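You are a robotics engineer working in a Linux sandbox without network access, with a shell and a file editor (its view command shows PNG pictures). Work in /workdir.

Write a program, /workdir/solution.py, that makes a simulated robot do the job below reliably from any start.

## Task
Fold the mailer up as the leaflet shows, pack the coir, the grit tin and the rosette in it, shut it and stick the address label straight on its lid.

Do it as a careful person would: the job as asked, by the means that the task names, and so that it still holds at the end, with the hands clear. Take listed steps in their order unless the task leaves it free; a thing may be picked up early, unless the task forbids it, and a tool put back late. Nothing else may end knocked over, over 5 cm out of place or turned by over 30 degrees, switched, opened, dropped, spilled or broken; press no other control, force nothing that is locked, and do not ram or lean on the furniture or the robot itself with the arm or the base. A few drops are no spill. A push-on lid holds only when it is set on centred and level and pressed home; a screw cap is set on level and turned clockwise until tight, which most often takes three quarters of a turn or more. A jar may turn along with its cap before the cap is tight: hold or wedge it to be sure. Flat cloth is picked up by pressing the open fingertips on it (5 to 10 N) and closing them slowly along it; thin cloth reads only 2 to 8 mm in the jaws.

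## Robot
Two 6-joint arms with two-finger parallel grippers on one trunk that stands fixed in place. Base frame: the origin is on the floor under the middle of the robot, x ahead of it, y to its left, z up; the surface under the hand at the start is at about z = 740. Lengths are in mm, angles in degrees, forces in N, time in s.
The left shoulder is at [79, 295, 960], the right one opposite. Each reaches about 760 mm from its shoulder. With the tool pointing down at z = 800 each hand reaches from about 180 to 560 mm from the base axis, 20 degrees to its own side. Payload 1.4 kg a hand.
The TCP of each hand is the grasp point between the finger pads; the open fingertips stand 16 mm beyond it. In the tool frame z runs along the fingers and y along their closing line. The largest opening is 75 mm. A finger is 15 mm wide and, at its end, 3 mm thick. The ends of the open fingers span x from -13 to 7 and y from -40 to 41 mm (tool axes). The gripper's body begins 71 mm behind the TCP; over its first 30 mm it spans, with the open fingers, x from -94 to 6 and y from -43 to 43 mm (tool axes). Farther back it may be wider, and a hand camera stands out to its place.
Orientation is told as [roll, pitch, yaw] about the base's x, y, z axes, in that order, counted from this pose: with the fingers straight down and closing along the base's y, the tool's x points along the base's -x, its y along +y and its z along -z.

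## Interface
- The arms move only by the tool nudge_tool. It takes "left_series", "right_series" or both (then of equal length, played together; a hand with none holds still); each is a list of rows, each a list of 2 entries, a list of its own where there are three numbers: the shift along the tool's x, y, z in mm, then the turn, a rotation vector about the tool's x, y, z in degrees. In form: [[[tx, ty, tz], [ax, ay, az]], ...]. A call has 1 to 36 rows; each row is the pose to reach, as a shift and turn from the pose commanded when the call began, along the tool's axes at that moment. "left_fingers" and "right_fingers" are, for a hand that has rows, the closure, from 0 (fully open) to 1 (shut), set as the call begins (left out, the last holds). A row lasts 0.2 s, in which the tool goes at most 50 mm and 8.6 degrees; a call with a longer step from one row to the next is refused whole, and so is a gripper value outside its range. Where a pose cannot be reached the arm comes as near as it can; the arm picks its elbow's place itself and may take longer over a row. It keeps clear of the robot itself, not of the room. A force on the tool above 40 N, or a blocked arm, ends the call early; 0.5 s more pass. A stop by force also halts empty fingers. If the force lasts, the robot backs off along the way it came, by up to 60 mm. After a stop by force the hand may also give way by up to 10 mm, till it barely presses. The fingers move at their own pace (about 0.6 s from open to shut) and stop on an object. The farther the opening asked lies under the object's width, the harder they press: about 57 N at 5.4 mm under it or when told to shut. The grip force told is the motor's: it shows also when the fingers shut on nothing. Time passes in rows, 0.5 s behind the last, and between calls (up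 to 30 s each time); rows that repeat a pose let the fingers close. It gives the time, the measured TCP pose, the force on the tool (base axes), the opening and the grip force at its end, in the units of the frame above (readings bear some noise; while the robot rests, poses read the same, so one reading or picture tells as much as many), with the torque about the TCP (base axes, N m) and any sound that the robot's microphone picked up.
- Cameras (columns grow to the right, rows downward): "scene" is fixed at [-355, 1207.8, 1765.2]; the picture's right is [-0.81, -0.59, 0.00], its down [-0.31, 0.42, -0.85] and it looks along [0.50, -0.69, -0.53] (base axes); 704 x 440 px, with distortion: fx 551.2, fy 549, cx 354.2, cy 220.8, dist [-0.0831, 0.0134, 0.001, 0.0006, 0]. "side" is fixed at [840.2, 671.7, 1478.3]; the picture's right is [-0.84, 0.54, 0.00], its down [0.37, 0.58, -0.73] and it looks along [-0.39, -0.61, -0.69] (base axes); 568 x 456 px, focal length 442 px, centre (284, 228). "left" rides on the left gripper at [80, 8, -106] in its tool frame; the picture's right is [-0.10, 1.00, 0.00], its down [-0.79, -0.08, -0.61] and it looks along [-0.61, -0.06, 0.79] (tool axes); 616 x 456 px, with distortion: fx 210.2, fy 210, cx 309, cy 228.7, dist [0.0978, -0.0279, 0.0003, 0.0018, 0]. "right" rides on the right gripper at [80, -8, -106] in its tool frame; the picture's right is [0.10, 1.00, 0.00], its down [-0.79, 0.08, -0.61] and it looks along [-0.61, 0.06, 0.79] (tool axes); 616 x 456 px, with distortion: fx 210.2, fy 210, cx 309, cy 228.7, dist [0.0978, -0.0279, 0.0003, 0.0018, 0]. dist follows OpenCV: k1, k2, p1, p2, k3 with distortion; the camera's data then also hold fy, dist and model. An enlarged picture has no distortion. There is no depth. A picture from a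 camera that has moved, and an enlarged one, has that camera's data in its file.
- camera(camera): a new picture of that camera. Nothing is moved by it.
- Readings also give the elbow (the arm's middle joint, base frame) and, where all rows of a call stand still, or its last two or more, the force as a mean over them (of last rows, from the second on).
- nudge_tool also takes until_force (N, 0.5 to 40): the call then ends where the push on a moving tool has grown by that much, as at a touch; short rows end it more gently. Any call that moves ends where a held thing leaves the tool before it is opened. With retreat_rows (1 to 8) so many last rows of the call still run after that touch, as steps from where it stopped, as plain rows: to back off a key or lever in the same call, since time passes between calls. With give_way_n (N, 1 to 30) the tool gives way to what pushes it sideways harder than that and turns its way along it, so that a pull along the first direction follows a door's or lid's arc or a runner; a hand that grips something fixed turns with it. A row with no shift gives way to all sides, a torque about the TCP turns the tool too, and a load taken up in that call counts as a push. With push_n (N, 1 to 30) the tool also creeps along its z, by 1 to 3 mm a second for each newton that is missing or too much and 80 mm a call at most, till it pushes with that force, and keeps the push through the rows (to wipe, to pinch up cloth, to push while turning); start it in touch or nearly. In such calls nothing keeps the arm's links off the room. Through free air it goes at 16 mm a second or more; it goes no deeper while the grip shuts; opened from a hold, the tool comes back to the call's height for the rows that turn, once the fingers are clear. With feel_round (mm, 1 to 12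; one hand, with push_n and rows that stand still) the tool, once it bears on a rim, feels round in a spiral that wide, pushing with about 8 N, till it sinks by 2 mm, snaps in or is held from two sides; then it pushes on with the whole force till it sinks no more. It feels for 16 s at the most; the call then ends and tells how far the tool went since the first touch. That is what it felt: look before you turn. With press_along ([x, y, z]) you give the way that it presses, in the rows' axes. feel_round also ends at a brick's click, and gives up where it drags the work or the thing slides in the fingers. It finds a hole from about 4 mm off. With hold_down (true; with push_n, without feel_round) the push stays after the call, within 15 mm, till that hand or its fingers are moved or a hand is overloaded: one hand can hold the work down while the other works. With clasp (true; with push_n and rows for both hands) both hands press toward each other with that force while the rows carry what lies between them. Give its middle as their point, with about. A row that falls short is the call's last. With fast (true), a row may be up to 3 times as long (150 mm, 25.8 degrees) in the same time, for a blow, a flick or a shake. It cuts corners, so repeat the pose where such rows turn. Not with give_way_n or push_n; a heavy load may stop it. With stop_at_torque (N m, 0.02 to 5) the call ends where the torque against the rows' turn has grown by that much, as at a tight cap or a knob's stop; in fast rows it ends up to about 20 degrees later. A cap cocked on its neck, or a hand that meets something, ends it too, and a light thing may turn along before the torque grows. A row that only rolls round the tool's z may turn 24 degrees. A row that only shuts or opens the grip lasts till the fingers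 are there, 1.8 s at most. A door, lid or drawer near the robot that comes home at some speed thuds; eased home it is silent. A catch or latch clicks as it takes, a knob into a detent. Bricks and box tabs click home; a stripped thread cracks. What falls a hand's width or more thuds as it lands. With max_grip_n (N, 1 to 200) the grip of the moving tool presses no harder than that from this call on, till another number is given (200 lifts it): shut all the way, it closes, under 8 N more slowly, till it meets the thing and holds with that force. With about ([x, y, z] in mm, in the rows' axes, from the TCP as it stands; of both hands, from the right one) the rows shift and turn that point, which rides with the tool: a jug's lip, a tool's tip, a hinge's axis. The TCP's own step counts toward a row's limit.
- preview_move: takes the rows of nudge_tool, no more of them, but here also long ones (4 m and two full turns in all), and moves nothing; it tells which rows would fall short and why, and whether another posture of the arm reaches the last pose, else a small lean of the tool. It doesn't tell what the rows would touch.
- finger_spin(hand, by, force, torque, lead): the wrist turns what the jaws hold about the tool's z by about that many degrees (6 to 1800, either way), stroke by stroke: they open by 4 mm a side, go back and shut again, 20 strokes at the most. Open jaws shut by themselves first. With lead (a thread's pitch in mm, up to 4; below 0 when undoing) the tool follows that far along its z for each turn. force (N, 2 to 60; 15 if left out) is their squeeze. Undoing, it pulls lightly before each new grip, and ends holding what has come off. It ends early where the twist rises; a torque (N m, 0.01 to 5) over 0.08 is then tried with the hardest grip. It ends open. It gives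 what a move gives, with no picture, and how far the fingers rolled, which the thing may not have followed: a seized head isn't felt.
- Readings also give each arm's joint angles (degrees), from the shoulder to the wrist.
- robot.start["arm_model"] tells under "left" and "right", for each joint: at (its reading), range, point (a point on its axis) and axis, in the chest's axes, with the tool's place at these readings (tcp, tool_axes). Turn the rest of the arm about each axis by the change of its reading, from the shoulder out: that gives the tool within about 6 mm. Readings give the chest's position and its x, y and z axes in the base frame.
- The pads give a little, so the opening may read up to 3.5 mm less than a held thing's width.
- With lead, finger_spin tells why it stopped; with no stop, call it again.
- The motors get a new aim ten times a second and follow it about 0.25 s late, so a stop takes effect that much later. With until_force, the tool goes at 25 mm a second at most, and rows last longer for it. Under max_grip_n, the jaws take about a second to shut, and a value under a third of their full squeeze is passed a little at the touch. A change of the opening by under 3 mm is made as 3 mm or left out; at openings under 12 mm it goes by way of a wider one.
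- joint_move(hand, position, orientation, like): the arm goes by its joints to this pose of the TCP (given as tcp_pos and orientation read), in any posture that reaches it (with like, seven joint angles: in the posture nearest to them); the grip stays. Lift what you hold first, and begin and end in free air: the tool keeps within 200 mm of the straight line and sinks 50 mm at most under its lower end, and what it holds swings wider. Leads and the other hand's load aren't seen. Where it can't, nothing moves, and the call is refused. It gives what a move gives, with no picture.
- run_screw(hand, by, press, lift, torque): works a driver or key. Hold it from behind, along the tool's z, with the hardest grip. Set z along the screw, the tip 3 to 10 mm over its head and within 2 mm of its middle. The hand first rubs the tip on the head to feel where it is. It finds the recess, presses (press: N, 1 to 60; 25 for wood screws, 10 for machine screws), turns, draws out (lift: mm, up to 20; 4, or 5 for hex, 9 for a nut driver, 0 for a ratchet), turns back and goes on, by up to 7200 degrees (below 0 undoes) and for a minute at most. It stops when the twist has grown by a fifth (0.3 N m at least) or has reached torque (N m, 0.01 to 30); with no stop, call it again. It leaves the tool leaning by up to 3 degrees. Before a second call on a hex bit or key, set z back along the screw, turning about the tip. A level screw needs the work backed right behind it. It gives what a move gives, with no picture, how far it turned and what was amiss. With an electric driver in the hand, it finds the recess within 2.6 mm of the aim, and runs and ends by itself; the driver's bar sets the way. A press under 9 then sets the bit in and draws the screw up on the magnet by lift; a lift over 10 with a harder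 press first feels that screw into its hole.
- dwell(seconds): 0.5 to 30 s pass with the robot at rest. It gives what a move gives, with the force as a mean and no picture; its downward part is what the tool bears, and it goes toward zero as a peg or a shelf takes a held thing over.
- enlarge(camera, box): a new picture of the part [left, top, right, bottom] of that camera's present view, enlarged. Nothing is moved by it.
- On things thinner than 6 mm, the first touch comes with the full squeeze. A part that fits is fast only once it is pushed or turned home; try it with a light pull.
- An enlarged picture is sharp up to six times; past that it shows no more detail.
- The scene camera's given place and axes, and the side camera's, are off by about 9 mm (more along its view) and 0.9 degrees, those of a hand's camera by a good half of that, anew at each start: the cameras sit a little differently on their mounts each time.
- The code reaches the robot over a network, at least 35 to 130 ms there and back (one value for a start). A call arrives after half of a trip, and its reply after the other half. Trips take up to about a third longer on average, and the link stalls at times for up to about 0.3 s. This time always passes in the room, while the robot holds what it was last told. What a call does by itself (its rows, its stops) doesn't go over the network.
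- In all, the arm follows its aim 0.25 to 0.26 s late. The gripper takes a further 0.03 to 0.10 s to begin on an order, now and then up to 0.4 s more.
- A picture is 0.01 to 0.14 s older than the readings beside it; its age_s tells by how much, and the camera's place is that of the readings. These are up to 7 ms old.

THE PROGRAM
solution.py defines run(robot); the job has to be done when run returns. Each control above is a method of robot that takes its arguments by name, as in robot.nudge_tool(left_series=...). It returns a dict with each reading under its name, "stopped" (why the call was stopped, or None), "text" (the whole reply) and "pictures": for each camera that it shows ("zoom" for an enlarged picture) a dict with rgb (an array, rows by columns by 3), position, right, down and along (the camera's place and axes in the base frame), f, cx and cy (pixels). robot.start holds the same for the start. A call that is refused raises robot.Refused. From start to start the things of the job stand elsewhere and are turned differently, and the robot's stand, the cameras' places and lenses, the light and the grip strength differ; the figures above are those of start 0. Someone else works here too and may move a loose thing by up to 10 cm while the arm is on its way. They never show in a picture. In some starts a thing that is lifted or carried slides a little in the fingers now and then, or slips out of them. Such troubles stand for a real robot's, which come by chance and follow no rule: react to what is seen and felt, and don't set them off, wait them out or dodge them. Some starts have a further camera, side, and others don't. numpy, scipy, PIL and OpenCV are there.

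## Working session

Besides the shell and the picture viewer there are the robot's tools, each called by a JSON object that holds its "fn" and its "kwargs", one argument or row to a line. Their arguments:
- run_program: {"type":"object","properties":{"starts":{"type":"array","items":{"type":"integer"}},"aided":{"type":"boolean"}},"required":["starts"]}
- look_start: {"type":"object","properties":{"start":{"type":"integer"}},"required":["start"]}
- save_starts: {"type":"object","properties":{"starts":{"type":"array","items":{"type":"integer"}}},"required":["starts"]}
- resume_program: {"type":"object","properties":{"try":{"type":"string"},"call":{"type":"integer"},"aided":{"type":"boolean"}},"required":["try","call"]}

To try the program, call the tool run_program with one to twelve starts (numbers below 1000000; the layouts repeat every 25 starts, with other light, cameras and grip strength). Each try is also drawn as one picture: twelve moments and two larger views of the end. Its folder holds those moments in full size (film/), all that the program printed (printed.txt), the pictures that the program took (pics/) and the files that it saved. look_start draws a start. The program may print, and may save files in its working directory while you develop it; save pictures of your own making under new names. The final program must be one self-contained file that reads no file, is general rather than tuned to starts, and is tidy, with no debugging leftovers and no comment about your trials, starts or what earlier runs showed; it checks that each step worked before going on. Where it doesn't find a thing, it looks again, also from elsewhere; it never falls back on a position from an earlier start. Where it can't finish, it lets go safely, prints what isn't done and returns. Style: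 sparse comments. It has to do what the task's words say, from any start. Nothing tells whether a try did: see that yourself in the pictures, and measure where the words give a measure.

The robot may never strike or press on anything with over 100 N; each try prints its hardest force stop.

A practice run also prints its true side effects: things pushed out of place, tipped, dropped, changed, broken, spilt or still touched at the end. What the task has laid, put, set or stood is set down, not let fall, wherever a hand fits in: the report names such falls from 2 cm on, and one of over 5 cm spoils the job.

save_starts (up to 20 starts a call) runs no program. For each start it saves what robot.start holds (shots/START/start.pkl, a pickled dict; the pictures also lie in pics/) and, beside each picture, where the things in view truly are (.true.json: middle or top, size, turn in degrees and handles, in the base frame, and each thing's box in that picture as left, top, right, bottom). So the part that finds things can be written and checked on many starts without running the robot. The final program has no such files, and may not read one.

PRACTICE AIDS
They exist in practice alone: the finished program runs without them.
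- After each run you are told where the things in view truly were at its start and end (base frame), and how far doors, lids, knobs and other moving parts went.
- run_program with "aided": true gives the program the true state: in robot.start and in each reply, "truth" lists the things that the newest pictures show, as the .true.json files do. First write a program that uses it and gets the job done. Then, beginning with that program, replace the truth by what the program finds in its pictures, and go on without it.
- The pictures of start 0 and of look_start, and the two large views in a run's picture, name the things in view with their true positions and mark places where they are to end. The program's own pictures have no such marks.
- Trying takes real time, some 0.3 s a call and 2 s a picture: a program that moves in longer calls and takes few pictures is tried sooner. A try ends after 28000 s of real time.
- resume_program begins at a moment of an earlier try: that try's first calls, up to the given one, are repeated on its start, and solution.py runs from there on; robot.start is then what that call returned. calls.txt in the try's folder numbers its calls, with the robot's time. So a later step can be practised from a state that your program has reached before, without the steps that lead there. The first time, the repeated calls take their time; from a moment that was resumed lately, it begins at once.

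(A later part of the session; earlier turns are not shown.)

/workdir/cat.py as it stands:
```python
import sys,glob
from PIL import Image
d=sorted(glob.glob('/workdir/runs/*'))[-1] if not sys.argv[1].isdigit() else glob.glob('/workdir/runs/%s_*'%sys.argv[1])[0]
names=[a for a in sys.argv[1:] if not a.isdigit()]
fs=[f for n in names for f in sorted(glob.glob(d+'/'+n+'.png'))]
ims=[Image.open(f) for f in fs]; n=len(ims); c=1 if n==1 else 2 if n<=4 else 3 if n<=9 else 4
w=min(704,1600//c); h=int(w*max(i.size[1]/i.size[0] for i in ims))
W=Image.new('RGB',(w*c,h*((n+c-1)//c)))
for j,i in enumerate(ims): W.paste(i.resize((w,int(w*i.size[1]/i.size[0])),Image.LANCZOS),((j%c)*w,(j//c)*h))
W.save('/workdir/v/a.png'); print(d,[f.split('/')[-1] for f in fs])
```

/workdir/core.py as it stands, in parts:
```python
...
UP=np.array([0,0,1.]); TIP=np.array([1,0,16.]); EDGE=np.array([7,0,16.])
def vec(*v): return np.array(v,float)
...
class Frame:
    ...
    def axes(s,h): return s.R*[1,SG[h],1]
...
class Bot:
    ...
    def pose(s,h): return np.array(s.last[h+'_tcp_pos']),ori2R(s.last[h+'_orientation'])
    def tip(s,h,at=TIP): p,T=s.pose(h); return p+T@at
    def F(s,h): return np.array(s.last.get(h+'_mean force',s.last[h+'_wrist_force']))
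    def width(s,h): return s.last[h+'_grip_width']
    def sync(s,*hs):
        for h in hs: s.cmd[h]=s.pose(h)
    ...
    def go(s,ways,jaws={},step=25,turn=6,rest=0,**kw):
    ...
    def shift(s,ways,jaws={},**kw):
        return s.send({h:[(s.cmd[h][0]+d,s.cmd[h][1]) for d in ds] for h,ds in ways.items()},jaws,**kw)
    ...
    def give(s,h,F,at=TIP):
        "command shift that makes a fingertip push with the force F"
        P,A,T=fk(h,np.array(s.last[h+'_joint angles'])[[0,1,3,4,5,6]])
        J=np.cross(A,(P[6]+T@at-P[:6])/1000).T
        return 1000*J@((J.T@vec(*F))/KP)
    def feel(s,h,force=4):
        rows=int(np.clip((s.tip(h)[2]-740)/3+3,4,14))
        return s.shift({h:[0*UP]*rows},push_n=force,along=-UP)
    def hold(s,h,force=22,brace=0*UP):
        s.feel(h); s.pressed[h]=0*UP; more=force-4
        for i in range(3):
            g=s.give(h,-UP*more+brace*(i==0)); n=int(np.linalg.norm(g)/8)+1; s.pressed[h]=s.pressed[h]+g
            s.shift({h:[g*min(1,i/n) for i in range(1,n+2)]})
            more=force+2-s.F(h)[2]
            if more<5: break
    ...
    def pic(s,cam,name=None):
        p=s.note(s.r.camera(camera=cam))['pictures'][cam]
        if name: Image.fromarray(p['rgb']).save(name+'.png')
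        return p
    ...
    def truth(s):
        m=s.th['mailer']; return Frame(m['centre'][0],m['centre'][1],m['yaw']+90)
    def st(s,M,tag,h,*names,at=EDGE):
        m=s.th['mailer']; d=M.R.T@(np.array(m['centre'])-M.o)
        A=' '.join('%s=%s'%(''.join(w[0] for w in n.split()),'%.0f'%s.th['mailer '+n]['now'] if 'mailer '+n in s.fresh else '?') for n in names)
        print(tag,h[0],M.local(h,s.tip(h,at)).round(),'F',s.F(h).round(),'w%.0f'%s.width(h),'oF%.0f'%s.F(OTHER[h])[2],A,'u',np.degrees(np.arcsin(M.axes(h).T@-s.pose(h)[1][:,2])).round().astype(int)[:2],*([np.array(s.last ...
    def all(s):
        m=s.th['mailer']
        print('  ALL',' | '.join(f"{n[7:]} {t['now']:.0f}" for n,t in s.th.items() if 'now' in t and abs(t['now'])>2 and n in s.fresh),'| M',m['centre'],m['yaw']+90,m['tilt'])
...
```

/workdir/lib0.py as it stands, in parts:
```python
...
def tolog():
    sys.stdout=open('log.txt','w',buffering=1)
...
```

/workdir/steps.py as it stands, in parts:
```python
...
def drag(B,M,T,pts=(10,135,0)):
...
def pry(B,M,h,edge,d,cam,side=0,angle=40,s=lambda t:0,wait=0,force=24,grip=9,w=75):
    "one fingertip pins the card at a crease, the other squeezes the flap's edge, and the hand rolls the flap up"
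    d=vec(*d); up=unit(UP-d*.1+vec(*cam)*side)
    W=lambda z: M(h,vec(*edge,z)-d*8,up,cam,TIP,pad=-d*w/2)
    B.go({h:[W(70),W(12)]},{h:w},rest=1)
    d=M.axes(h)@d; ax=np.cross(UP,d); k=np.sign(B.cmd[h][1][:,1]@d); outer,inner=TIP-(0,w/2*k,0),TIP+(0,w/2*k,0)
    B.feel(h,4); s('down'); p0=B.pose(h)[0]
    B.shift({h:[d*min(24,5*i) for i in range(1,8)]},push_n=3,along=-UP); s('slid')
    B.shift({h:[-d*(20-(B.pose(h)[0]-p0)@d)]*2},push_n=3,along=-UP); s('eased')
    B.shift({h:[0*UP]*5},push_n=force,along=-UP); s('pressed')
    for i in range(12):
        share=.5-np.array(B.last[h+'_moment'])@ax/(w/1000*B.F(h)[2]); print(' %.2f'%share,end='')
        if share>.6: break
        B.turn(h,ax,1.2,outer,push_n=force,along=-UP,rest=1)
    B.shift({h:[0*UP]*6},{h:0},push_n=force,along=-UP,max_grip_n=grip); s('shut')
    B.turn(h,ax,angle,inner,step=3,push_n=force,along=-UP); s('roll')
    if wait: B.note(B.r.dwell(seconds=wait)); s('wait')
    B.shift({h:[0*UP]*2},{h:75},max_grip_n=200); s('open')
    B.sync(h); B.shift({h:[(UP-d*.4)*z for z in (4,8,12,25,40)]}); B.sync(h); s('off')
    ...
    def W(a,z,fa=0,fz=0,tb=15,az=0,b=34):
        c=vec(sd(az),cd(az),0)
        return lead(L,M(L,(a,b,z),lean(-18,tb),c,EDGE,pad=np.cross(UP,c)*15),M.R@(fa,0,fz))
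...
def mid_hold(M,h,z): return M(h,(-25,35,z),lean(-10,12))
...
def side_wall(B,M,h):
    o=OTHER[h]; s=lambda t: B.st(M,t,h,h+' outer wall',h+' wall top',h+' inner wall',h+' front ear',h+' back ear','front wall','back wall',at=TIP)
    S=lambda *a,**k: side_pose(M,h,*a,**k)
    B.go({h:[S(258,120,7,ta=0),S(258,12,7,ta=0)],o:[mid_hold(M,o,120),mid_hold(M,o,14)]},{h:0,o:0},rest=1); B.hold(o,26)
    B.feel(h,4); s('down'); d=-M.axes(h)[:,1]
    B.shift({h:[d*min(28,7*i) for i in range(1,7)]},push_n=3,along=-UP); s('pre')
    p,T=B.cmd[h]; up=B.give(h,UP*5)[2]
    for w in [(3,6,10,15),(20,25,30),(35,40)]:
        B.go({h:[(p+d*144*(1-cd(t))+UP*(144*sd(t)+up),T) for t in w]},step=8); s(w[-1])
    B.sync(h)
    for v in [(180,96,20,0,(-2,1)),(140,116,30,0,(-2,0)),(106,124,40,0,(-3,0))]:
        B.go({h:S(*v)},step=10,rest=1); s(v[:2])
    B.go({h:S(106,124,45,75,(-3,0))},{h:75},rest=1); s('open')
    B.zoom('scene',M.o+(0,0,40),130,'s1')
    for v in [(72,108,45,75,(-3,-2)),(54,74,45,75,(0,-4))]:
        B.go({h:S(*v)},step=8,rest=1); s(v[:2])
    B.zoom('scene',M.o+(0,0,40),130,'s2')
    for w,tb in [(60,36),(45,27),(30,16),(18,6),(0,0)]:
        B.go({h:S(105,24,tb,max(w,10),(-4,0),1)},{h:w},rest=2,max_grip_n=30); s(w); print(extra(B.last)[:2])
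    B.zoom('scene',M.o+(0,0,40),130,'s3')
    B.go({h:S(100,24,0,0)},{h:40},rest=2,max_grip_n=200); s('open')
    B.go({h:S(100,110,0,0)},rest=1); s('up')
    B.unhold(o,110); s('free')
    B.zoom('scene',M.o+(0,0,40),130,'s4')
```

{"fn": "resume_program", "kwargs": {
  "try": "063_start15",
  "call": 110,
  "aided": true
}}

```text
start 15: the program ran to its end; ended at 327 s after 40 calls; force stops 0; side effects: none; picture: runs/064_start15/film.png
truly, at the start (base frame, mm): mailer middle [368.0, 19.0, 741.0], turned -91.0 degrees; coir middle [482.0, 425.0, 760.0], turned -83.0 degrees; mailer inside top [372.0, 19.0, 743.0], turned -91.0 degrees; grit tin middle [398.0, 415.0, 760.0], turned -83.0 degrees; rosette middle [315.0, 407.0, 766.0], turned -83.0 degrees; address label middle [375.0, -320.0, 815.0], turned -100.0 degrees; mailer right front ear middle [269.0, -109.0, 741.0], turned to -0.0 degrees (shut 90.0, open 0.0); mailer front wall middle [269.0, 20.0, 741.0], turned to 0.0 degrees (shut 90.0, open 0.0); mailer right outer wall middle [366.0, -119.0, 741.0], turned to 0.0 degrees (shut 90.0, open 0.0); mailer right wall top middle [365.0, -157.0, 741.0], turned to 0.0 degrees (shut 90.0, open 0.0); mailer right inner wall middle [365.0, -194.0, 741.0], turned to 0.0 degrees (shut 90.0, open 0.0); mailer left front ear middle [272.0, 149.0, 741.0], turned to -0.0 degrees (shut 90.0, open 0.0); mailer right back ear middle [463.0, -111.0, 741.0], turned to 0.0 degrees (shut 90.0, open 0.0); mailer back wall middle [466.0, 18.0, 741.0], turned to -0.0 degrees (shut 90.0, open 0.0); mailer left outer wall middle [369.0, 157.0, 741.0], turned to 0.0 degrees (shut 90.0, open 0.0); goods board middle [398.0, 415.0, 744.0], turned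 -83.0 degrees
truly, at the end (base frame, mm): mailer middle [399.0, 7.0, 741.0], turned -90.0 degrees; coir middle [482.0, 425.0, 760.0], turned -83.0 degrees; mailer inside top [403.0, 7.0, 743.0], turned -90.0 degrees; grit tin middle [398.0, 415.0, 760.0], turned -83.0 degrees; rosette middle [315.0, 407.0, 766.0], turned -83.0 degrees; address label middle [375.0, -320.0, 815.0], turned -100.0 degrees; mailer left front ear middle [350.0, 120.0, 781.0], turned to 62.6 degrees (shut 90.0, open 0.0); mailer right front ear middle [351.0, -102.0, 781.0], turned to 70.7 degrees (shut 90.0, open 0.0); mailer left back ear middle [451.0, 119.0, 782.0], turned to 64.8 degrees (shut 90.0, open 0.0); mailer front wall middle [325.0, 7.0, 774.0], turned to 72.8 degrees (shut 90.0, open 0.0); mailer right back ear middle [450.0, -105.0, 782.0], turned to 66.1 degrees (shut 90.0, open 0.0); mailer left lid wing middle [511.0, 125.0, 865.0], turned to 2.0 degrees (shut 90.0, open 0.0); mailer left outer wall middle [399.0, 145.0, 742.0], turned to 0.0 degrees (shut 90.0, open 0.0); mailer back wall middle [475.0, 7.0, 774.0], turned to 69.2 degrees (shut 90.0, open 0.0); mailer lid middle [511.0, 7.0, 864.0], turned to -1.3 degrees (shut 90.0, open 0.0); mailer right outer wall middle [399.0, -131.0, 742.0], turned to 0.0 degrees (shut 90.0, open 0.0)
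truly, parts that move: mailer right front ear turns from 90 (shut) to 0 (open) degrees: -0 at the start, -6.1 to 139.3 on the way, 70.7 at the end; mailer front wall turns from 90 (shut) to 0 (open) degrees: 0 at the start, 0 to 89.1 on the way, 72.8 at the end; mailer right outer wall turns from 90 (shut) to 0 (open) degrees: 0 at the start, 0 to 0 on the way, 0 at the end; mailer right wall top turns from 90 (shut) to 0 (open) degrees: 0 at the start, -0.1 to 0 on the way, -0.1 at the end; mailer right inner wall turns from 90 (shut) to 0 (open) degrees: 0 at the start, 0 to 0.1 on the way, 0.1 at the end; mailer left front ear turns from 90 (shut) to 0 (open) degrees: -0 at the start, -6.1 to 137.6 on the way, 62.6 at the end; mailer right back ear turns from 90 (shut) to 0 (open) degrees: 0 at the start, -3.1 to 130.8 on the way, 66.1 at the end; mailer back wall turns from 90 (shut) to 0 (open) degrees: -0 at the start, -0 to 88.7 on the way, 69.2 at the end
```

```bash
cd /workdir; ./lg; python3 cat.py 's?'
```

```text
  ALL right front ear 71 | back wall 66 | front wall 65 | left front ear 70 | M [396.0, 10.0, 741.0] 0.0 0
start r [ 82. 151.  35.] F [ 7. -1. -2.] w0 oF26 rbe=6 bw=76 u [-6  8] M 0 0 1 r0 t0
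(45, 46) r [ 36. 138.  34.] F [ 7. -1. -3.] w0 oF26 rbe=42 bw=89 u [-9 11] M 0 0 1 r0 t0
(90, 44) r [ 25. 108.  35.] F [ 3. -1. -2.] w0 oF26 rbe=78 bw=81 u [-12  15] M 0 0 1 r0 t0
(120, 44) r [30. 85. 37.] F [-4. -2.  3.] w0 oF26 rbe=107 bw=76 u [-14  18] M 0 0 1 r0 t0
(145, 44) r [42. 71. 36.] F [-4. -3.  2.] w0 oF27 rbe=131 bw=69 u [-15  20] M 0 0 1 r0 t0
off r [ 45. 141.  90.] F [ 0.  2. -4.] w0 oF26 rbe=66 bw=69 u [-10  13] M 0 0 1 r0 t0
  ALL right back ear 66 | right front ear 71 | back wall 69 | front wall 65 | left back ear 65 | M [399.0, 7.0, 741.0] 0.0 0
down l [-13. 260.   5.] F [-1.  0.  3.] w0 oF27 low=0 lwt=0 liw=0 lfe=? lbe=? fw=65 bw=69 u [0 7] M 0 0 1 r0 t0
pre l [-14. 242.   2.] F [-2.  5.  9.] w0 oF27 low=0 lwt=0 liw=-0 lfe=70 lbe=? fw=65 bw=69 u [1 4] M 0 0 1 r0 t0
15 l [-11. 230.  36.] F [ 1.  1. -4.] w0 oF28 low=0 lwt=0 liw=-0 lfe=70 lbe=? fw=65 bw=69 u [0 6] M 0 0 1 r0 t0
30 l [-10. 215.  70.] F [ 0.  0. -4.] w0 oF27 low=0 lwt=0 liw=-0 lfe=70 lbe=? fw=65 bw=69 u [0 6] M 0 0 1 r0 t0
40 l [-10. 200.  90.] F [ 1.  0. -4.] w0 oF27 low=0 lwt=0 liw=-0 lfe=70 lbe=65 fw=65 bw=69 u [0 6] M 0 0 1 r0 t0
(180, 96) l [-11. 175. 100.] F [ 7. -1. -1.] w0 oF28 low=0 lwt=0 liw=-0 lfe=70 lbe=65 fw=65 bw=69 u [-9 19] M 0 0 1 r0 t0
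(140, 116) l [-10. 137. 120.] F [ 4. -0. -1.] w0 oF28 low=0 lwt=? liw=? lfe=70 lbe=65 fw=65 bw=69 u [-10  29] M 0 0 1 r0 t0
(106, 124) l [-11. 102. 131.] F [-1.  1.  2.] w0 oF27 low=0 lwt=? liw=? lfe=70 lbe=65 fw=65 bw=69 u [-10  39] M 0 0 1 r0 t0
open l [-11. 127. 104.] F [-1.  1.  2.] w75 oF27 low=0 lwt=0 liw=? lfe=70 lbe=65 fw=65 bw=69 u [-10  43] M 0 0 1 r0 t0
(72, 108) l [-12.  94.  88.] F [-0.  1.  3.] w75 oF27 low=0 lwt=0 liw=? lfe=70 lbe=65 fw=65 bw=69 u [-10  45] M 0 0 1 r0 t0
(54, 74) l [-3. 82. 50.] F [2. 1. 3.] w75 oF27 low=0 lwt=0 liw=? lfe=74 lbe=65 fw=80 bw=69 u [-11  45] M 0 0 1 r0 t0
60 l [-9. 70. 51.] F [ 1. -0. -4.] w60 oF27 low=0 lwt=0 liw=? lfe=67 lbe=65 fw=73 bw=69 u [-10  36] M 0 0 1 r0 t0
[]
45 l [-9. 72. 45.] F [-5.  2.  1.] w45 oF27 low=0 lwt=0 liw=? lfe=67 lbe=65 fw=73 bw=69 u [-10  28] M 0 0 1 r0 t0
[]
30 l [-8. 75. 37.] F [-5.  2.  1.] w30 oF27 low=0 lwt=0 liw=? lfe=67 lbe=65 fw=73 bw=69 u [-10  17] M 0 0 1 r0 t0
[]
18 l [-6. 80. 33.] F [-5.  3.  1.] w17 oF27 low=0 lwt=0 liw=? lfe=67 lbe=65 fw=73 bw=69 u [-10   7] M 0 0 1 r0 t0
[]
0 l [-7. 83. 30.] F [-5.  3.  2.] w0 oF27 low=0 lwt=0 liw=? lfe=67 lbe=65 fw=73 bw=69 u [-10   1] M 0 0 1 r0 t0
[]
open l [-12.  98.  27.] F [ 5. -3. -2.] w40 oF27 low=0 lwt=0 liw=-0 lfe=63 lbe=65 fw=73 bw=69 u [-9  0] M 0 0 1 r0 t0
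up l [ -7.  96. 111.] F [-1. -0. -5.] w40 oF28 low=0 lwt=? liw=? lfe=63 lbe=65 fw=73 bw=69 u [-10   1] M 0 0 1 r0 t0
free l [ -8.  96. 111.] F [ 0.  0. -3.] w40 oF-3 low=0 lwt=? liw=? lfe=63 lbe=65 fw=73 bw=69 u [-9  1] M 0 0 1 r0 t0
150 326.9 s enlarge
/workdir/runs/064_start15 ['s1.png', 's2.png', 's3.png', 's4.png']
```

```bash
cd /workdir; python3 - <<'E'
s=open('steps.py').read()
i=s.index("    B.go({h:[S(258,120,7,ta=0)"); j=s.index("    B.go({h:S(106,124,45,75,(-3,0))}")
s=s[:i]+'''    B.go({h:[S(256,120,8,30,k=1,ta=0),S(256,12,8,30,k=1,ta=0)],o:[mid_hold(M,o,120),mid_hold(M,o,14)]},{h:30,o:0},rest=1); B.hold(o,26)
    B.feel(h,5); s('down'); d=-M.axes(h)[:,1]
    B.shift({h:[d*min(30,7*i) for i in range(1,7)]},push_n=4,along=-UP); s('pre')
    p,T=B.cmd[h]; up=B.give(h,UP*5)[2]
    for w in [(3,6,10,15),(20,25,30),(35,40)]:
        B.go({h:[(p+d*144*(1-cd(t))+UP*(144*sd(t)+up),T) for t in w]},step=8); s(w[-1]); need(B,h+' outer wall',w[-1]/2)
    B.sync(h)
    for v in [(180,94,15,30,(-2,1)),(140,116,15,30,(-2,0)),(104,124,15,30,(-3,0))]:
        B.go({h:S(*v,k=1)},step=10,rest=1); s(v[:2])
    B.go({h:[S(*v,k=1) for v in [(150,118,15,30),(205,100,15,30),(262,105,15,30)]]},step=20,rest=1); s('off')
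    B.go({h:[S(*v) for v in [(238,78,25),(215,66,30)]]},{h:0},step=15,rest=1); s('swap')
    B.go({h:[S(*v) for v in [(185,88,30,0,(-1,1)),(145,112,35,0,(-2,0)),(106,122,40,0,(-3,0))]]},step=12,rest=1); s('up')
'''+s[j:]
s+='''def need(B,name,least):
    if 'mailer '+name in B.fresh and B.th['mailer '+name]['now']<least: raise SystemExit('FAILED '+name)
'''
open('steps.py','w').write(s)
E
cat > solution.py <<'E'
import sys; sys.path.insert(0,'/workdir')
from steps import *
def run(robot):
    tolog(); B=Bot(robot); B.pic('scene'); M=B.truth(); B.all()
    try: side_wall(B,B.truth(),L)
    except SystemExit as e: print(e)
E
grep -n enlarge runs/064_start15/calls.txt
```

```text
34:34 79.0 s enlarge
41:41 95.4 s enlarge
70:70 173.6 s enlarge
73:73 180.3 s enlarge
92:92 219.3 s enlarge
109:109 258.3 s enlarge
123:123 283.3 s enlarge
137:137 309.4 s enlarge
140:140 313.6 s enlarge
146:146 321.5 s enlarge
150:150 326.9 s enlarge
```

{"fn": "resume_program", "kwargs": {
  "try": "064_start15",
  "call": 124,
  "aided": true
}}

```text
start 15: the program ran to its end; ended at 300 s after 7 calls; force stops 0; side effects: parcel is still touched; parcel left inner is still touched; picture: runs/065_start15/film.png
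truly, at the start (base frame, mm): mailer middle [368.0, 19.0, 741.0], turned -91.0 degrees; coir middle [482.0, 425.0, 760.0], turned -83.0 degrees; mailer inside top [372.0, 19.0, 743.0], turned -91.0 degrees; grit tin middle [398.0, 415.0, 760.0], turned -83.0 degrees; rosette middle [315.0, 407.0, 766.0], turned -83.0 degrees; address label middle [375.0, -320.0, 815.0], turned -100.0 degrees; mailer right front ear middle [269.0, -109.0, 741.0], turned to -0.0 degrees (shut 90.0, open 0.0); mailer front wall middle [269.0, 20.0, 741.0], turned to 0.0 degrees (shut 90.0, open 0.0); mailer right outer wall middle [366.0, -119.0, 741.0], turned to 0.0 degrees (shut 90.0, open 0.0); mailer right wall top middle [365.0, -157.0, 741.0], turned to 0.0 degrees (shut 90.0, open 0.0); mailer right inner wall middle [365.0, -194.0, 741.0], turned to 0.0 degrees (shut 90.0, open 0.0); mailer left front ear middle [272.0, 149.0, 741.0], turned to -0.0 degrees (shut 90.0, open 0.0); mailer right back ear middle [463.0, -111.0, 741.0], turned to 0.0 degrees (shut 90.0, open 0.0); mailer back wall middle [466.0, 18.0, 741.0], turned to -0.0 degrees (shut 90.0, open 0.0); mailer left outer wall middle [369.0, 157.0, 741.0], turned to 0.0 degrees (shut 90.0, open 0.0); goods board middle [398.0, 415.0, 744.0], turned -83.0 degrees
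truly, at the end (base frame, mm): mailer middle [399.0, 7.0, 741.0], turned -90.0 degrees; coir middle [482.0, 425.0, 760.0], turned -83.0 degrees; mailer inside top [403.0, 7.0, 743.0], turned -90.0 degrees; grit tin middle [398.0, 415.0, 760.0], turned -83.0 degrees; rosette middle [315.0, 407.0, 766.0], turned -83.0 degrees; address label middle [375.0, -320.0, 815.0], turned -100.0 degrees; mailer left inner wall middle [399.0, 217.0, 763.0], turned to 7.4 degrees (shut 90.0, open 0.0); mailer left wall top middle [399.0, 182.0, 750.0], turned to 7.8 degrees (shut 90.0, open 0.0); mailer right front ear middle [346.0, -102.0, 783.0], turned to 70.8 degrees (shut 90.0, open 0.0); mailer front wall middle [321.0, 7.0, 773.0], turned to 65.2 degrees (shut 90.0, open 0.0); mailer right outer wall middle [399.0, -131.0, 742.0], turned to 0.0 degrees (shut 90.0, open 0.0); mailer right back ear middle [450.0, -105.0, 782.0], turned to 66.1 degrees (shut 90.0, open 0.0); mailer left outer wall middle [399.0, 145.0, 745.0], turned to 6.2 degrees (shut 90.0, open 0.0); mailer back wall middle [475.0, 7.0, 774.0], turned to 69.3 degrees (shut 90.0, open 0.0); mailer left front ear middle [346.0, 117.0, 783.0], turned to 70.2 degrees (shut 90.0, open 0.0); mailer right wall top middle [399.0, -169.0, 742.0], turned to -0.1 degrees (shut 90.0, open 0.0)
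truly, parts that move: mailer right front ear turns from 90 (shut) to 0 (open) degrees: -0 at the start, -0 to 70.8 on the way, 70.8 at the end; mailer front wall turns from 90 (shut) to 0 (open) degrees: 0 at the start, 0 to 65.2 on the way, 65.2 at the end; mailer right outer wall turns from 90 (shut) to 0 (open) degrees: 0 at the start, 0 to 0 on the way, 0 at the end; mailer right wall top turns from 90 (shut) to 0 (open) degrees: 0 at the start, -0.1 to 0 on the way, -0.1 at the end; mailer right inner wall turns from 90 (shut) to 0 (open) degrees: 0 at the start, 0 to 0.1 on the way, 0.1 at the end; mailer left front ear turns from 90 (shut) to 0 (open) degrees: -0 at the start, -0 to 70.2 on the way, 70.2 at the end; mailer right back ear turns from 90 (shut) to 0 (open) degrees: 0 at the start, 0 to 130.8 on the way, 66.1 at the end; mailer back wall turns from 90 (shut) to 0 (open) degrees: -0 at the start, -0 to 88.7 on the way, 69.3 at the end
```

```bash
cd /workdir; ./lg; python3 cat.py 's?'
```

```text
  ALL right back ear 66 | right front ear 71 | back wall 69 | front wall 65 | left back ear 65 | M [399.0, 7.0, 741.0] 0.0 0
down l [-13. 243.   2.] F [-0. -0.  3.] w30 oF27 low=0 lwt=0 liw=0 lfe=70 lbe=? fw=65 bw=69 u [0 8] M 0 0 1 r0 t0
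pre l [-14. 229.   0.] F [-5.  8.  6.] w30 oF27 low=0 lwt=-0 liw=0 lfe=70 lbe=? fw=65 bw=69 u [0 4] M 0 0 1 r0 t0
15 l [-13. 224.  35.] F [ 0.  5. -3.] w30 oF28 low=6 lwt=8 liw=7 lfe=70 lbe=? fw=65 bw=69 u [0 3] M 0 0 1 r0 t0
FAILED left outer wall
131 300.3 s nudge_toolTraceback (most recent call last):
  File "/workdir/cat.py", line 7, in <module>
    w=min(704,1600//c); h=int(w*max(i.size[1]/i.size[0] for i in ims))
                                ~~~^^^^^^^^^^^^^^^^^^^^^^^^^^^^^^^^^^
ValueError: max() iterable argument is empty
```

```bash
cd /workdir; sed -i 's/need(B,h+. outer wall.,w\[-1\]\/2)/need(B,h+" outer wall",3)/; s/d\*min(30,7\*i) for i in range(1,7)/d*min(27,7*i) for i in range(1,7)/' steps.py
```

```text
(no output)
```

{"fn": "resume_program", "kwargs": {
  "try": "064_start15",
  "call": 124,
  "aided": true
}}

```text
start 15: the program ran to its end; ended at 302 s after 8 calls; force stops 0; side effects: parcel is still touched; picture: runs/066_start15/film.png
truly, at the start (base frame, mm): mailer middle [368.0, 19.0, 741.0], turned -91.0 degrees; coir middle [482.0, 425.0, 760.0], turned -83.0 degrees; mailer inside top [372.0, 19.0, 743.0], turned -91.0 degrees; grit tin middle [398.0, 415.0, 760.0], turned -83.0 degrees; rosette middle [315.0, 407.0, 766.0], turned -83.0 degrees; address label middle [375.0, -320.0, 815.0], turned -100.0 degrees; mailer right front ear middle [269.0, -109.0, 741.0], turned to -0.0 degrees (shut 90.0, open 0.0); mailer front wall middle [269.0, 20.0, 741.0], turned to 0.0 degrees (shut 90.0, open 0.0); mailer right outer wall middle [366.0, -119.0, 741.0], turned to 0.0 degrees (shut 90.0, open 0.0); mailer right wall top middle [365.0, -157.0, 741.0], turned to 0.0 degrees (shut 90.0, open 0.0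); mailer right inner wall middle [365.0, -194.0, 741.0], turned to 0.0 degrees (shut 90.0, open 0.0); mailer left front ear middle [272.0, 149.0, 741.0], turned to -0.0 degrees (shut 90.0, open 0.0); mailer right back ear middle [463.0, -111.0, 741.0], turned to 0.0 degrees (shut 90.0, open 0.0); mailer back wall middle [466.0, 18.0, 741.0], turned to -0.0 degrees (shut 90.0, open 0.0); mailer left outer wall middle [369.0, 157.0, 741.0], turned to 0.0 degrees (shut 90.0, open 0.0); goods board middle [398.0, 415.0, 744.0], turned -83.0 degrees
truly, at the end (base frame, mm): mailer middle [399.0, 7.0, 741.0], turned -90.0 degrees; coir middle [482.0, 425.0, 760.0], turned -83.0 degrees; mailer inside top [403.0, 7.0, 743.0], turned -90.0 degrees; grit tin middle [398.0, 415.0, 760.0], turned -83.0 degrees; rosette middle [315.0, 407.0, 766.0], turned -83.0 degrees; address label middle [375.0, -320.0, 815.0], turned -100.0 degrees; mailer right front ear middle [346.0, -102.0, 783.0], turned to 70.8 degrees (shut 90.0, open 0.0); mailer front wall middle [321.0, 7.0, 773.0], turned to 65.2 degrees (shut 90.0, open 0.0); mailer left inner wall middle [399.0, 220.0, 742.0], turned to -0.2 degrees (shut 90.0, open 0.0); mailer left wall top middle [399.0, 183.0, 742.0], turned to -0.4 degrees (shut 90.0, open 0.0); mailer right outer wall middle [399.0, -131.0, 742.0], turned to 0.0 degrees (shut 90.0, open 0.0); mailer right back ear middle [450.0, -105.0, 782.0], turned to 66.1 degrees (shut 90.0, open 0.0); mailer left outer wall middle [399.0, 145.0, 742.0], turned to 0.3 degrees (shut 90.0, open 0.0); mailer left front ear middle [346.0, 117.0, 783.0], turned to 70.2 degrees (shut 90.0, open 0.0); mailer back wall middle [475.0, 7.0, 774.0], turned to 69.3 degrees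 (shut 90.0, open 0.0); mailer left back ear middle [451.0, 119.0, 782.0], turned to 64.8 degrees (shut 90.0, open 0.0)
truly, parts that move: mailer right front ear turns from 90 (shut) to 0 (open) degrees: -0 at the start, -0 to 70.8 on the way, 70.8 at the end; mailer front wall turns from 90 (shut) to 0 (open) degrees: 0 at the start, 0 to 65.2 on the way, 65.2 at the end; mailer right outer wall turns from 90 (shut) to 0 (open) degrees: 0 at the start, 0 to 0 on the way, 0 at the end; mailer right wall top turns from 90 (shut) to 0 (open) degrees: 0 at the start, -0.1 to 0 on the way, -0.1 at the end; mailer right inner wall turns from 90 (shut) to 0 (open) degrees: 0 at the start, 0 to 0.1 on the way, 0.1 at the end; mailer left front ear turns from 90 (shut) to 0 (open) degrees: -0 at the start, -0 to 70.2 on the way, 70.2 at the end; mailer right back ear turns from 90 (shut) to 0 (open) degrees: 0 at the start, 0 to 66.1 on the way, 66.1 at the end; mailer back wall turns from 90 (shut) to 0 (open) degrees: -0 at the start, -0 to 69.3 on the way, 69.3 at the end
```

```bash
cd /workdir; ./lg; python3 cat.py 's?'
```

```text
  ALL right back ear 66 | right front ear 71 | back wall 69 | front wall 65 | left back ear 65 | M [399.0, 7.0, 741.0] 0.0 0
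down l [-13. 243.   2.] F [-0. -0.  3.] w30 oF27 low=0 lwt=0 liw=0 lfe=70 lbe=? fw=65 bw=69 u [0 8] M 0 0 1 r0 t0
pre l [-14. 229.   1.] F [-1.  5.  6.] w30 oF27 low=0 lwt=-0 liw=0 lfe=70 lbe=? fw=65 bw=69 u [0 4] M 0 0 1 r0 t0
15 l [-13. 225.  35.] F [ 1.  4. -2.] w30 oF27 low=7 lwt=7 liw=6 lfe=70 lbe=? fw=65 bw=69 u [0 4] M 0 0 1 r0 t0
30 l [-10. 200.  70.] F [-0.  1. -3.] w30 oF27 low=0 lwt=-0 liw=-0 lfe=70 lbe=65 fw=65 bw=69 u [0 7] M 0 0 1 r0 t0
FAILED left outer wall
132 302.1 s nudge_toolTraceback (most recent call last):
  File "/workdir/cat.py", line 7, in <module>
    w=min(704,1600//c); h=int(w*max(i.size[1]/i.size[0] for i in ims))
                                ~~~^^^^^^^^^^^^^^^^^^^^^^^^^^^^^^^^^^
ValueError: max() iterable argument is empty
```

```bash
cd /workdir; python3 - <<'E'
s=open('steps.py').read()
i=s.index("    B.go({h:[S(256,120,8,30"); j=s.index("    B.go({h:S(106,124,45,75,(-3,0))}")
s=s[:i]+'''    pry(B,M,h,(-4,247),(0,-1,0),(-1,0,0),side=.14,angle=32,s=s); M=B.truth()
    B.go({h:[S(250,80,15),S(266,50,26),S(264,8,26)],o:[mid_hold(M,o,120),mid_hold(M,o,120),mid_hold(M,o,14)]},{h:0,o:0},rest=1); B.hold(o,26); s('near')
    for w in [[(242,3,26,0,(-3,0))],[(240,20,26,0,(-3,1)),(235,38,26,0,(-3,1))],[(222,56,28,0,(-2,1)),(205,74,30,0,(-2,1))],[(180,92,32,0,(-1,1)),(145,112,35,0,(-2,0))],[(106,122,40,0,(-3,0))]]:
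        B.go({h:[S(*v) for v in w]},step=8,rest=1); s(w[-1][:2]); need(B,h+' outer wall',(w[-1][1]-20)/10)
'''+s[j:]
s=s.replace("W=lambda z: M(h,vec(*edge,z)-d*8,up,cam,TIP,pad=-d*w/2)\n    B.go({h:[W(70),W(12)]}","W=lambda z: M(h,vec(*edge,z)-d*8,up,cam,TIP,pad=-d*w/2)\n    B.go({h:[W(100),W(12)]}")
open('steps.py','w').write(s)
E
```

```text
(no output)
```

{"fn": "resume_program", "kwargs": {
  "try": "064_start15",
  "call": 124,
  "aided": true
}}

```text
start 15: the program ran to its end; ended at 327 s after 20 calls; force stops 1, the hardest at 40 N; side effects: parcel is still touched; picture: runs/067_start15/film.png
truly, at the start (base frame, mm): mailer middle [368.0, 19.0, 741.0], turned -91.0 degrees; coir middle [482.0, 425.0, 760.0], turned -83.0 degrees; mailer inside top [372.0, 19.0, 743.0], turned -91.0 degrees; grit tin middle [398.0, 415.0, 760.0], turned -83.0 degrees; rosette middle [315.0, 407.0, 766.0], turned -83.0 degrees; address label middle [375.0, -320.0, 815.0], turned -100.0 degrees; mailer right front ear middle [269.0, -109.0, 741.0], turned to -0.0 degrees (shut 90.0, open 0.0); mailer front wall middle [269.0, 20.0, 741.0], turned to 0.0 degrees (shut 90.0, open 0.0); mailer right outer wall middle [366.0, -119.0, 741.0], turned to 0.0 degrees (shut 90.0, open 0.0); mailer right wall top middle [365.0, -157.0, 741.0], turned to 0.0 degrees (shut 90.0, open 0.0); mailer right inner wall middle [365.0, -194.0, 741.0], turned to 0.0 degrees (shut 90.0, open 0.0); mailer left front ear middle [272.0, 149.0, 741.0], turned to -0.0 degrees (shut 90.0, open 0.0); mailer right back ear middle [463.0, -111.0, 741.0], turned to 0.0 degrees (shut 90.0, open 0.0); mailer back wall middle [466.0, 18.0, 741.0], turned to -0.0 degrees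 (shut 90.0, open 0.0); mailer left outer wall middle [369.0, 157.0, 741.0], turned to 0.0 degrees (shut 90.0, open 0.0); goods board middle [398.0, 415.0, 744.0], turned -83.0 degrees
truly, at the end (base frame, mm): mailer middle [416.0, -5.0, 741.0], turned -89.0 degrees; coir middle [482.0, 425.0, 760.0], turned -83.0 degrees; mailer inside top [420.0, -5.0, 743.0], turned -89.0 degrees; grit tin middle [398.0, 415.0, 760.0], turned -83.0 degrees; rosette middle [315.0, 407.0, 766.0], turned -83.0 degrees; address label middle [375.0, -320.0, 815.0], turned -100.0 degrees; mailer left inner wall middle [414.0, 208.0, 742.0], turned to 0.6 degrees (shut 90.0, open 0.0); mailer right front ear middle [364.0, -116.0, 783.0], turned to 70.5 degrees (shut 90.0, open 0.0); mailer front wall middle [338.0, -6.0, 773.0], turned to 65.0 degrees (shut 90.0, open 0.0); mailer left wall top middle [414.0, 170.0, 742.0], turned to -0.6 degrees (shut 90.0, open 0.0); mailer right outer wall middle [418.0, -143.0, 742.0], turned to 0.1 degrees (shut 90.0, open 0.0); mailer right back ear middle [464.0, -117.0, 780.0], turned to 65.7 degrees (shut 90.0, open 0.0); mailer back wall middle [488.0, -5.0, 775.0], turned to 76.9 degrees (shut 90.0, open 0.0); mailer left outer wall middle [415.0, 133.0, 742.0], turned to 0.1 degrees (shut 90.0, open 0.0); mailer right wall top middle [418.0, -181.0, 742.0], turned to -0.1 degrees (shut 90.0, open 0.0); mailer left front ear middle [362.0, 104.0, 783.0], turned to 69.2 degrees (shut 90.0, open 0.0)
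truly, parts that move: mailer right front ear turns from 90 (shut) to 0 (open) degrees: -0 at the start, -0 to 70.8 on the way, 70.5 at the end; mailer front wall turns from 90 (shut) to 0 (open) degrees: 0 at the start, 0 to 65.2 on the way, 65 at the end; mailer right outer wall turns from 90 (shut) to 0 (open) degrees: 0 at the start, -0.3 to 0.1 on the way, 0.1 at the end; mailer right wall top turns from 90 (shut) to 0 (open) degrees: 0 at the start, -0.1 to 0 on the way, -0.1 at the end; mailer right inner wall turns from 90 (shut) to 0 (open) degrees: 0 at the start, 0 to 0.1 on the way, 0.1 at the end; mailer left front ear turns from 90 (shut) to 0 (open) degrees: -0 at the start, -0 to 70.2 on the way, 69.2 at the end; mailer right back ear turns from 90 (shut) to 0 (open) degrees: 0 at the start, 0 to 66.1 on the way, 65.7 at the end; mailer back wall turns from 90 (shut) to 0 (open) degrees: -0 at the start, -0 to 76.9 on the way, 76.9 at the end
```

```bash
cd /workdir; ./lg; python3 cat.py 's?'
```

```text
  ALL right back ear 66 | right front ear 71 | back wall 69 | front wall 65 | left back ear 65 | M [399.0, 7.0, 741.0] 0.0 0
down l [-10. 219.  10.] F [-0. -0.  3.] w75 oF-3 low=-0 lwt=0 liw=0 lfe=70 lbe=65 fw=? bw=? u [-7  5] M 0 0 1 r0 t0
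slid l [-11. 201.   4.] F [-5.  3.  6.] w75 oF-2 low=-0 lwt=0 liw=-0 lfe=70 lbe=65 fw=? bw=? u [-7  4] M 0 -1 1 r0 t0
eased l [-11. 202.   4.] F [-3.  1.  6.] w75 oF-2 low=-0 lwt=0 liw=-0 lfe=70 lbe=65 fw=? bw=? u [-7  4] M 0 -1 1 r0 t0
pressed l [-11. 203.   2.] F [-3.  1. 23.] w75 oF-2 low=-0 lwt=-0 liw=-0 lfe=70 lbe=65 fw=? bw=? u [-7  4] M 0 -1 2 r0 t0
 -0.01 0.04 0.10 0.07 0.25 0.76shut l [-10. 200.   0.] F [ 1.  0. 23.] w56 oF-1 low=-0 lwt=0 liw=-0 lfe=70 lbe=65 fw=? bw=? u [-7 -1] M 0 -1 2 r0 t0
roll l [ -7. 202.   8.] F [-1. -1. 17.] w6 oF-1 low=1 lwt=-0 liw=0 lfe=69 lbe=53 fw=? bw=? u [ -8 -34] M 9 -6 3 r-1 t1
  STOP stopped in row 1 (left hand): the force on the tool passed its limit at 40 N (the readings are from after the stop); the
open l [-11. 223.  28.] F [-3.  3. 19.] w60 oF-1 low=0 lwt=-1 liw=1 lfe=69 lbe=? fw=? bw=? u [ -8 -41] M 17 -12 1 r1 t0
off l [ -9. 235.  59.] F [ 4. -4. -2.] w60 oF1 low=0 lwt=-1 liw=1 lfe=69 lbe=? fw=? bw=? u [ -8 -40] M 17 -12 1 r1 t0
near l [-12. 267.  12.] F [-2.  1.  2.] w0 oF26 low=0 lwt=-1 liw=1 lfe=? lbe=? fw=65 bw=77 u [-9 25] M 0 0 1 r0 t0
(242, 3) l [-14. 236.   9.] F [ 3.  1. -2.] w0 oF27 low=0 lwt=-1 liw=1 lfe=69 lbe=? fw=65 bw=77 u [-8 26] M 0 0 1 r0 t0
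(235, 38) l [-11. 228.  44.] F [ 1.  0. -4.] w0 oF27 low=0 lwt=-1 liw=1 lfe=69 lbe=? fw=65 bw=77 u [-9 26] M 0 0 1 r0 t0
FAILED left outer wall
144 327.3 s nudge_toolTraceback (most recent call last):
  File "/workdir/cat.py", line 7, in <module>
    w=min(704,1600//c); h=int(w*max(i.size[1]/i.size[0] for i in ims))
                                ~~~^^^^^^^^^^^^^^^^^^^^^^^^^^^^^^^^^^
ValueError: max() iterable argument is empty
```

```bash
cd /workdir; python3 - <<'E'
s=open('core.py').read()
i=s.index("    def feel(s"); j=s.index("    def hold(s")
s=s[:i]+'''    def feel(s,h,force=8):
        "lowers the hand till it stands on something"
        for rows in (5,3,3,3,3,3):
            z=s.tip(h)[2]; s.shift({h:[0*UP]*rows},push_n=force,along=-UP)
            if z-s.tip(h)[2]<1 or s.F(h)[2]>force+1: return True
'''+s[j:]
s=s.replace("more=force-4","more=force-8")
open('core.py','w').write(s)
s=open('steps.py').read()
s=s.replace("B.feel(h,4); s('down'); p0","B.feel(h); s('down'); p0")
s=s.replace("max_grip_n=grip); s('shut')\n","max_grip_n=grip); s('shut')\n    if B.width(h)<62: raise SystemExit('missed')\n")
open('steps.py','w').write(s)
E
```

```text
(no output)
```

{"fn": "resume_program", "kwargs": {
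  "try": "064_start15",
  "call": 124,
  "aided": true
}}

```text
start 15: the program ran to its end; ended at 328 s after 21 calls; force stops 0; side effects: parcel is still touched; picture: runs/068_start15/film.png
truly, at the start (base frame, mm): mailer middle [368.0, 19.0, 741.0], turned -91.0 degrees; coir middle [482.0, 425.0, 760.0], turned -83.0 degrees; mailer inside top [372.0, 19.0, 743.0], turned -91.0 degrees; grit tin middle [398.0, 415.0, 760.0], turned -83.0 degrees; rosette middle [315.0, 407.0, 766.0], turned -83.0 degrees; address label middle [375.0, -320.0, 815.0], turned -100.0 degrees; mailer right front ear middle [269.0, -109.0, 741.0], turned to -0.0 degrees (shut 90.0, open 0.0); mailer front wall middle [269.0, 20.0, 741.0], turned to 0.0 degrees (shut 90.0, open 0.0); mailer right outer wall middle [366.0, -119.0, 741.0], turned to 0.0 degrees (shut 90.0, open 0.0); mailer right wall top middle [365.0, -157.0, 741.0], turned to 0.0 degrees (shut 90.0, open 0.0); mailer right inner wall middle [365.0, -194.0, 741.0], turned to 0.0 degrees (shut 90.0, open 0.0); mailer left front ear middle [272.0, 149.0, 741.0], turned to -0.0 degrees (shut 90.0, open 0.0); mailer right back ear middle [463.0, -111.0, 741.0], turned to 0.0 degrees (shut 90.0, open 0.0); mailer back wall middle [466.0, 18.0, 741.0], turned to -0.0 degrees (shut 90.0, open 0.0); mailer left outer wall middle [369.0, 157.0, 741.0], turned to 0.0 degrees (shut 90.0, open 0.0); goods board middle [398.0, 415.0, 744.0], turned -83.0 degrees
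truly, at the end (base frame, mm): mailer middle [408.0, 3.0, 741.0], turned -90.0 degrees; coir middle [482.0, 425.0, 760.0], turned -83.0 degrees; mailer inside top [412.0, 3.0, 743.0], turned -90.0 degrees; grit tin middle [398.0, 415.0, 760.0], turned -83.0 degrees; rosette middle [315.0, 407.0, 766.0], turned -83.0 degrees; address label middle [375.0, -320.0, 815.0], turned -100.0 degrees; mailer left inner wall middle [410.0, 216.0, 742.0], turned to 0.6 degrees (shut 90.0, open 0.0); mailer right front ear middle [354.0, -106.0, 783.0], turned to 70.6 degrees (shut 90.0, open 0.0); mailer front wall middle [330.0, 4.0, 773.0], turned to 65.2 degrees (shut 90.0, open 0.0); mailer left wall top middle [410.0, 179.0, 742.0], turned to -0.4 degrees (shut 90.0, open 0.0); mailer right outer wall middle [408.0, -135.0, 742.0], turned to 0.0 degrees (shut 90.0, open 0.0); mailer right back ear middle [453.0, -109.0, 780.0], turned to 65.8 degrees (shut 90.0, open 0.0); mailer back wall middle [480.0, 3.0, 775.0], turned to 77.1 degrees (shut 90.0, open 0.0); mailer left outer wall middle [409.0, 141.0, 742.0], turned to 0.0 degrees (shut 90.0, open 0.0); mailer right wall top middle [407.0, -173.0, 742.0], turned to -0.1 degrees (shut 90.0, open 0.0); mailer left front ear middle [356.0, 113.0, 783.0], turned to 70.4 degrees (shut 90.0, open 0.0)
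truly, parts that move: mailer right front ear turns from 90 (shut) to 0 (open) degrees: -0 at the start, -0 to 70.8 on the way, 70.6 at the end; mailer front wall turns from 90 (shut) to 0 (open) degrees: 0 at the start, 0 to 65.2 on the way, 65.2 at the end; mailer right outer wall turns from 90 (shut) to 0 (open) degrees: 0 at the start, 0 to 0 on the way, 0 at the end; mailer right wall top turns from 90 (shut) to 0 (open) degrees: 0 at the start, -0.1 to 0 on the way, -0.1 at the end; mailer right inner wall turns from 90 (shut) to 0 (open) degrees: 0 at the start, 0 to 0.1 on the way, 0.1 at the end; mailer left front ear turns from 90 (shut) to 0 (open) degrees: -0 at the start, -0 to 76.6 on the way, 70.4 at the end; mailer right back ear turns from 90 (shut) to 0 (open) degrees: 0 at the start, 0 to 66.1 on the way, 65.8 at the end; mailer back wall turns from 90 (shut) to 0 (open) degrees: -0 at the start, -0 to 77.1 on the way, 77.1 at the end
```

```bash
cd /workdir; ./lg; python3 cat.py 's?' 2>/dev/null
```

```text
  ALL right back ear 66 | right front ear 71 | back wall 69 | front wall 65 | left back ear 65 | M [399.0, 7.0, 741.0] 0.0 0
down l [-10. 220.   2.] F [-1. -0. 10.] w75 oF-2 low=-0 lwt=0 liw=0 lfe=70 lbe=? fw=? bw=? u [-7  5] M 0 0 1 r0 t0
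slid l [-11. 206.   1.] F [-4.  4.  6.] w75 oF-3 low=-0 lwt=0 liw=0 lfe=70 lbe=65 fw=? bw=? u [-7  3] M 0 -2 2 r0 t0
eased l [-10. 209.   1.] F [ 2. -1. 10.] w75 oF-2 low=-0 lwt=0 liw=0 lfe=70 lbe=65 fw=? bw=? u [-7  3] M 0 -2 2 r0 t0
pressed l [-11. 209.  -0.] F [-1. -1. 23.] w75 oF-2 low=-0 lwt=0 liw=0 lfe=70 lbe=65 fw=? bw=? u [-7  3] M 0 -2 1 r0 t0
 -0.09 0.06 0.12 0.82shut l [-11. 207.  -1.] F [-3.  6. 24.] w74 oF-2 low=-0 lwt=1 liw=-0 lfe=70 lbe=65 fw=? bw=? u [-7  1] M 0 -2 2 r0 t0
roll l [ -9. 200.  15.] F [-0. -6. 26.] w49 oF-1 low=-0 lwt=0 liw=1 lfe=75 lbe=79 fw=? bw=? u [ -7 -31] M 8 -5 2 r0 t0
open l [ -7. 208.  26.] F [-0.  1.  8.] w74 oF-1 low=-0 lwt=-0 liw=1 lfe=77 lbe=84 fw=? bw=? u [ -8 -34] M 9 -4 2 r0 t0
off l [ -7. 218.  37.] F [ 5. -4. -2.] w75 oF-0 low=0 lwt=-0 liw=1 lfe=70 lbe=65 fw=? bw=? u [ -8 -31] M 9 -4 1 r0 t0
near l [-12. 266.  11.] F [-1.  1.  3.] w0 oF25 low=0 lwt=-0 liw=1 lfe=? lbe=? fw=65 bw=77 u [-9 25] M 0 0 1 r0 t0
(242, 3) l [-14. 235.   8.] F [ 2.  1. -2.] w0 oF25 low=0 lwt=-0 liw=1 lfe=70 lbe=? fw=65 bw=77 u [-8 26] M 0 0 1 r0 t0
(235, 38) l [-10. 228.  43.] F [-0.  1. -4.] w0 oF25 low=0 lwt=-0 liw=1 lfe=70 lbe=? fw=65 bw=77 u [-9 26] M 0 0 1 r0 t0
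FAILED left outer wall
145 328.3 s nudge_tool
```

```bash
cd /workdir; python3 - <<'E'
s=open('steps.py').read()
s=s.replace("    pry(B,M,h,(-4,247),(0,-1,0),(-1,0,0),side=.14,angle=32,s=s); M=B.truth()\n","")
s=s.replace("B.shift({h:[-d*(20-(B.pose(h)[0]-p0)@d)]*2}","B.shift({h:[-d*(18-(B.pose(h)[0]-p0)@d)]*2}")
s+='''def side_pry(B,M,h):
    s=lambda t: B.st(M,t,h,h+' outer wall',h+' wall top',h+' inner wall',at=TIP)
    pry(B,M,h,(-32,250),(0,-1,0),(-1,0,0),side=.1,angle=38,s=s)
'''
open('steps.py','w').write(s)
E
cat > solution.py <<'E'
import sys; sys.path.insert(0,'/workdir')
from steps import *
def run(robot):
    tolog(); B=Bot(robot); B.pic('scene'); M=B.truth(); B.all()
    try:
        B.shift({R:[UP*25,UP*50]})
        drag(B,M,Frame(M.o[0],M.o[1]+50,0),(0,140,0))
        for h in (L,R): side_pry(B,B.truth(),h)
    except SystemExit as e: print(e)
E
```

```text
(no output)
```

{"fn": "resume_program", "kwargs": {
  "try": "062_start15",
  "call": 73,
  "aided": true
}}

```text
start 15: the program ran to its end; ended at 245 s after 33 calls; force stops 0; side effects: none; picture: runs/069_start15/film.png
truly, at the start (base frame, mm): mailer middle [368.0, 19.0, 741.0], turned -91.0 degrees; coir middle [482.0, 425.0, 760.0], turned -83.0 degrees; mailer inside top [372.0, 19.0, 743.0], turned -91.0 degrees; grit tin middle [398.0, 415.0, 760.0], turned -83.0 degrees; rosette middle [315.0, 407.0, 766.0], turned -83.0 degrees; address label middle [375.0, -320.0, 815.0], turned -100.0 degrees; mailer right front ear middle [269.0, -109.0, 741.0], turned to -0.0 degrees (shut 90.0, open 0.0); mailer front wall middle [269.0, 20.0, 741.0], turned to 0.0 degrees (shut 90.0, open 0.0); mailer right outer wall middle [366.0, -119.0, 741.0], turned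 to 0.0 degrees (shut 90.0, open 0.0); mailer right wall top middle [365.0, -157.0, 741.0], turned to 0.0 degrees (shut 90.0, open 0.0); mailer right inner wall middle [365.0, -194.0, 741.0], turned to 0.0 degrees (shut 90.0, open 0.0); mailer left front ear middle [272.0, 149.0, 741.0], turned to -0.0 degrees (shut 90.0, open 0.0); mailer right back ear middle [463.0, -111.0, 741.0], turned to 0.0 degrees (shut 90.0, open 0.0); mailer back wall middle [466.0, 18.0, 741.0], turned to -0.0 degrees (shut 90.0, open 0.0); mailer left outer wall middle [369.0, 157.0, 741.0], turned to 0.0 degrees (shut 90.0, open 0.0); goods board middle [398.0, 415.0, 744.0], turned -83.0 degrees
truly, at the end (base frame, mm): mailer middle [377.0, 39.0, 742.0], turned -86.0 degrees; coir middle [482.0, 425.0, 760.0], turned -83.0 degrees; mailer inside top [381.0, 39.0, 743.0], turned -86.0 degrees; grit tin middle [398.0, 415.0, 760.0], turned -83.0 degrees; rosette middle [315.0, 407.0, 766.0], turned -83.0 degrees; address label middle [375.0, -320.0, 815.0], turned -100.0 degrees; mailer left inner wall middle [363.0, 251.0, 750.0], turned to 12.5 degrees (shut 90.0, open 0.0); mailer right inner wall middle [391.0, -173.0, 747.0], turned to 10.6 degrees (shut 90.0, open 0.0); mailer left wall top middle [365.0, 214.0, 742.0], turned to 0.5 degrees (shut 90.0, open 0.0); mailer right wall top middle [388.0, -137.0, 742.0], turned to -1.5 degrees (shut 90.0, open 0.0); mailer left outer wall middle [368.0, 177.0, 742.0], turned to 0.3 degrees (shut 90.0, open 0.0); mailer right front ear middle [310.0, -95.0, 773.0], turned to -6.1 degrees (shut 90.0, open 0.0); mailer right outer wall middle [386.0, -99.0, 742.0], turned to 0.1 degrees (shut 90.0, open 0.0); mailer left front ear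 middle [293.0, 162.0, 773.0], turned to -6.1 degrees (shut 90.0, open 0.0); mailer left back ear middle [448.0, 173.0, 771.0], turned to -1.1 degrees (shut 90.0, open 0.0); mailer right back ear middle [465.0, -84.0, 771.0], turned to -1.1 degrees (shut 90.0, open 0.0)
truly, parts that move: mailer right front ear turns from 90 (shut) to 0 (open) degrees: -0 at the start, -6.1 to -0 on the way, -6.1 at the end; mailer front wall turns from 90 (shut) to 0 (open) degrees: 0 at the start, 0 to 75.2 on the way, 75.2 at the end; mailer right outer wall turns from 90 (shut) to 0 (open) degrees: 0 at the start, -0.9 to 0.1 on the way, 0.1 at the end; mailer right wall top turns from 90 (shut) to 0 (open) degrees: 0 at the start, -4.6 to 0.1 on the way, -1.5 at the end; mailer right inner wall turns from 90 (shut) to 0 (open) degrees: 0 at the start, 0 to 37.9 on the way, 10.6 at the end; mailer left front ear turns from 90 (shut) to 0 (open) degrees: -0 at the start, -6.1 to -0 on the way, -6.1 at the end; mailer right back ear turns from 90 (shut) to 0 (open) degrees: 0 at the start, -1.1 to 0 on the way, -1.1 at the end; mailer back wall turns from 90 (shut) to 0 (open) degrees: -0 at the start, -0 to 73.1 on the way, 73.1 at the end
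```

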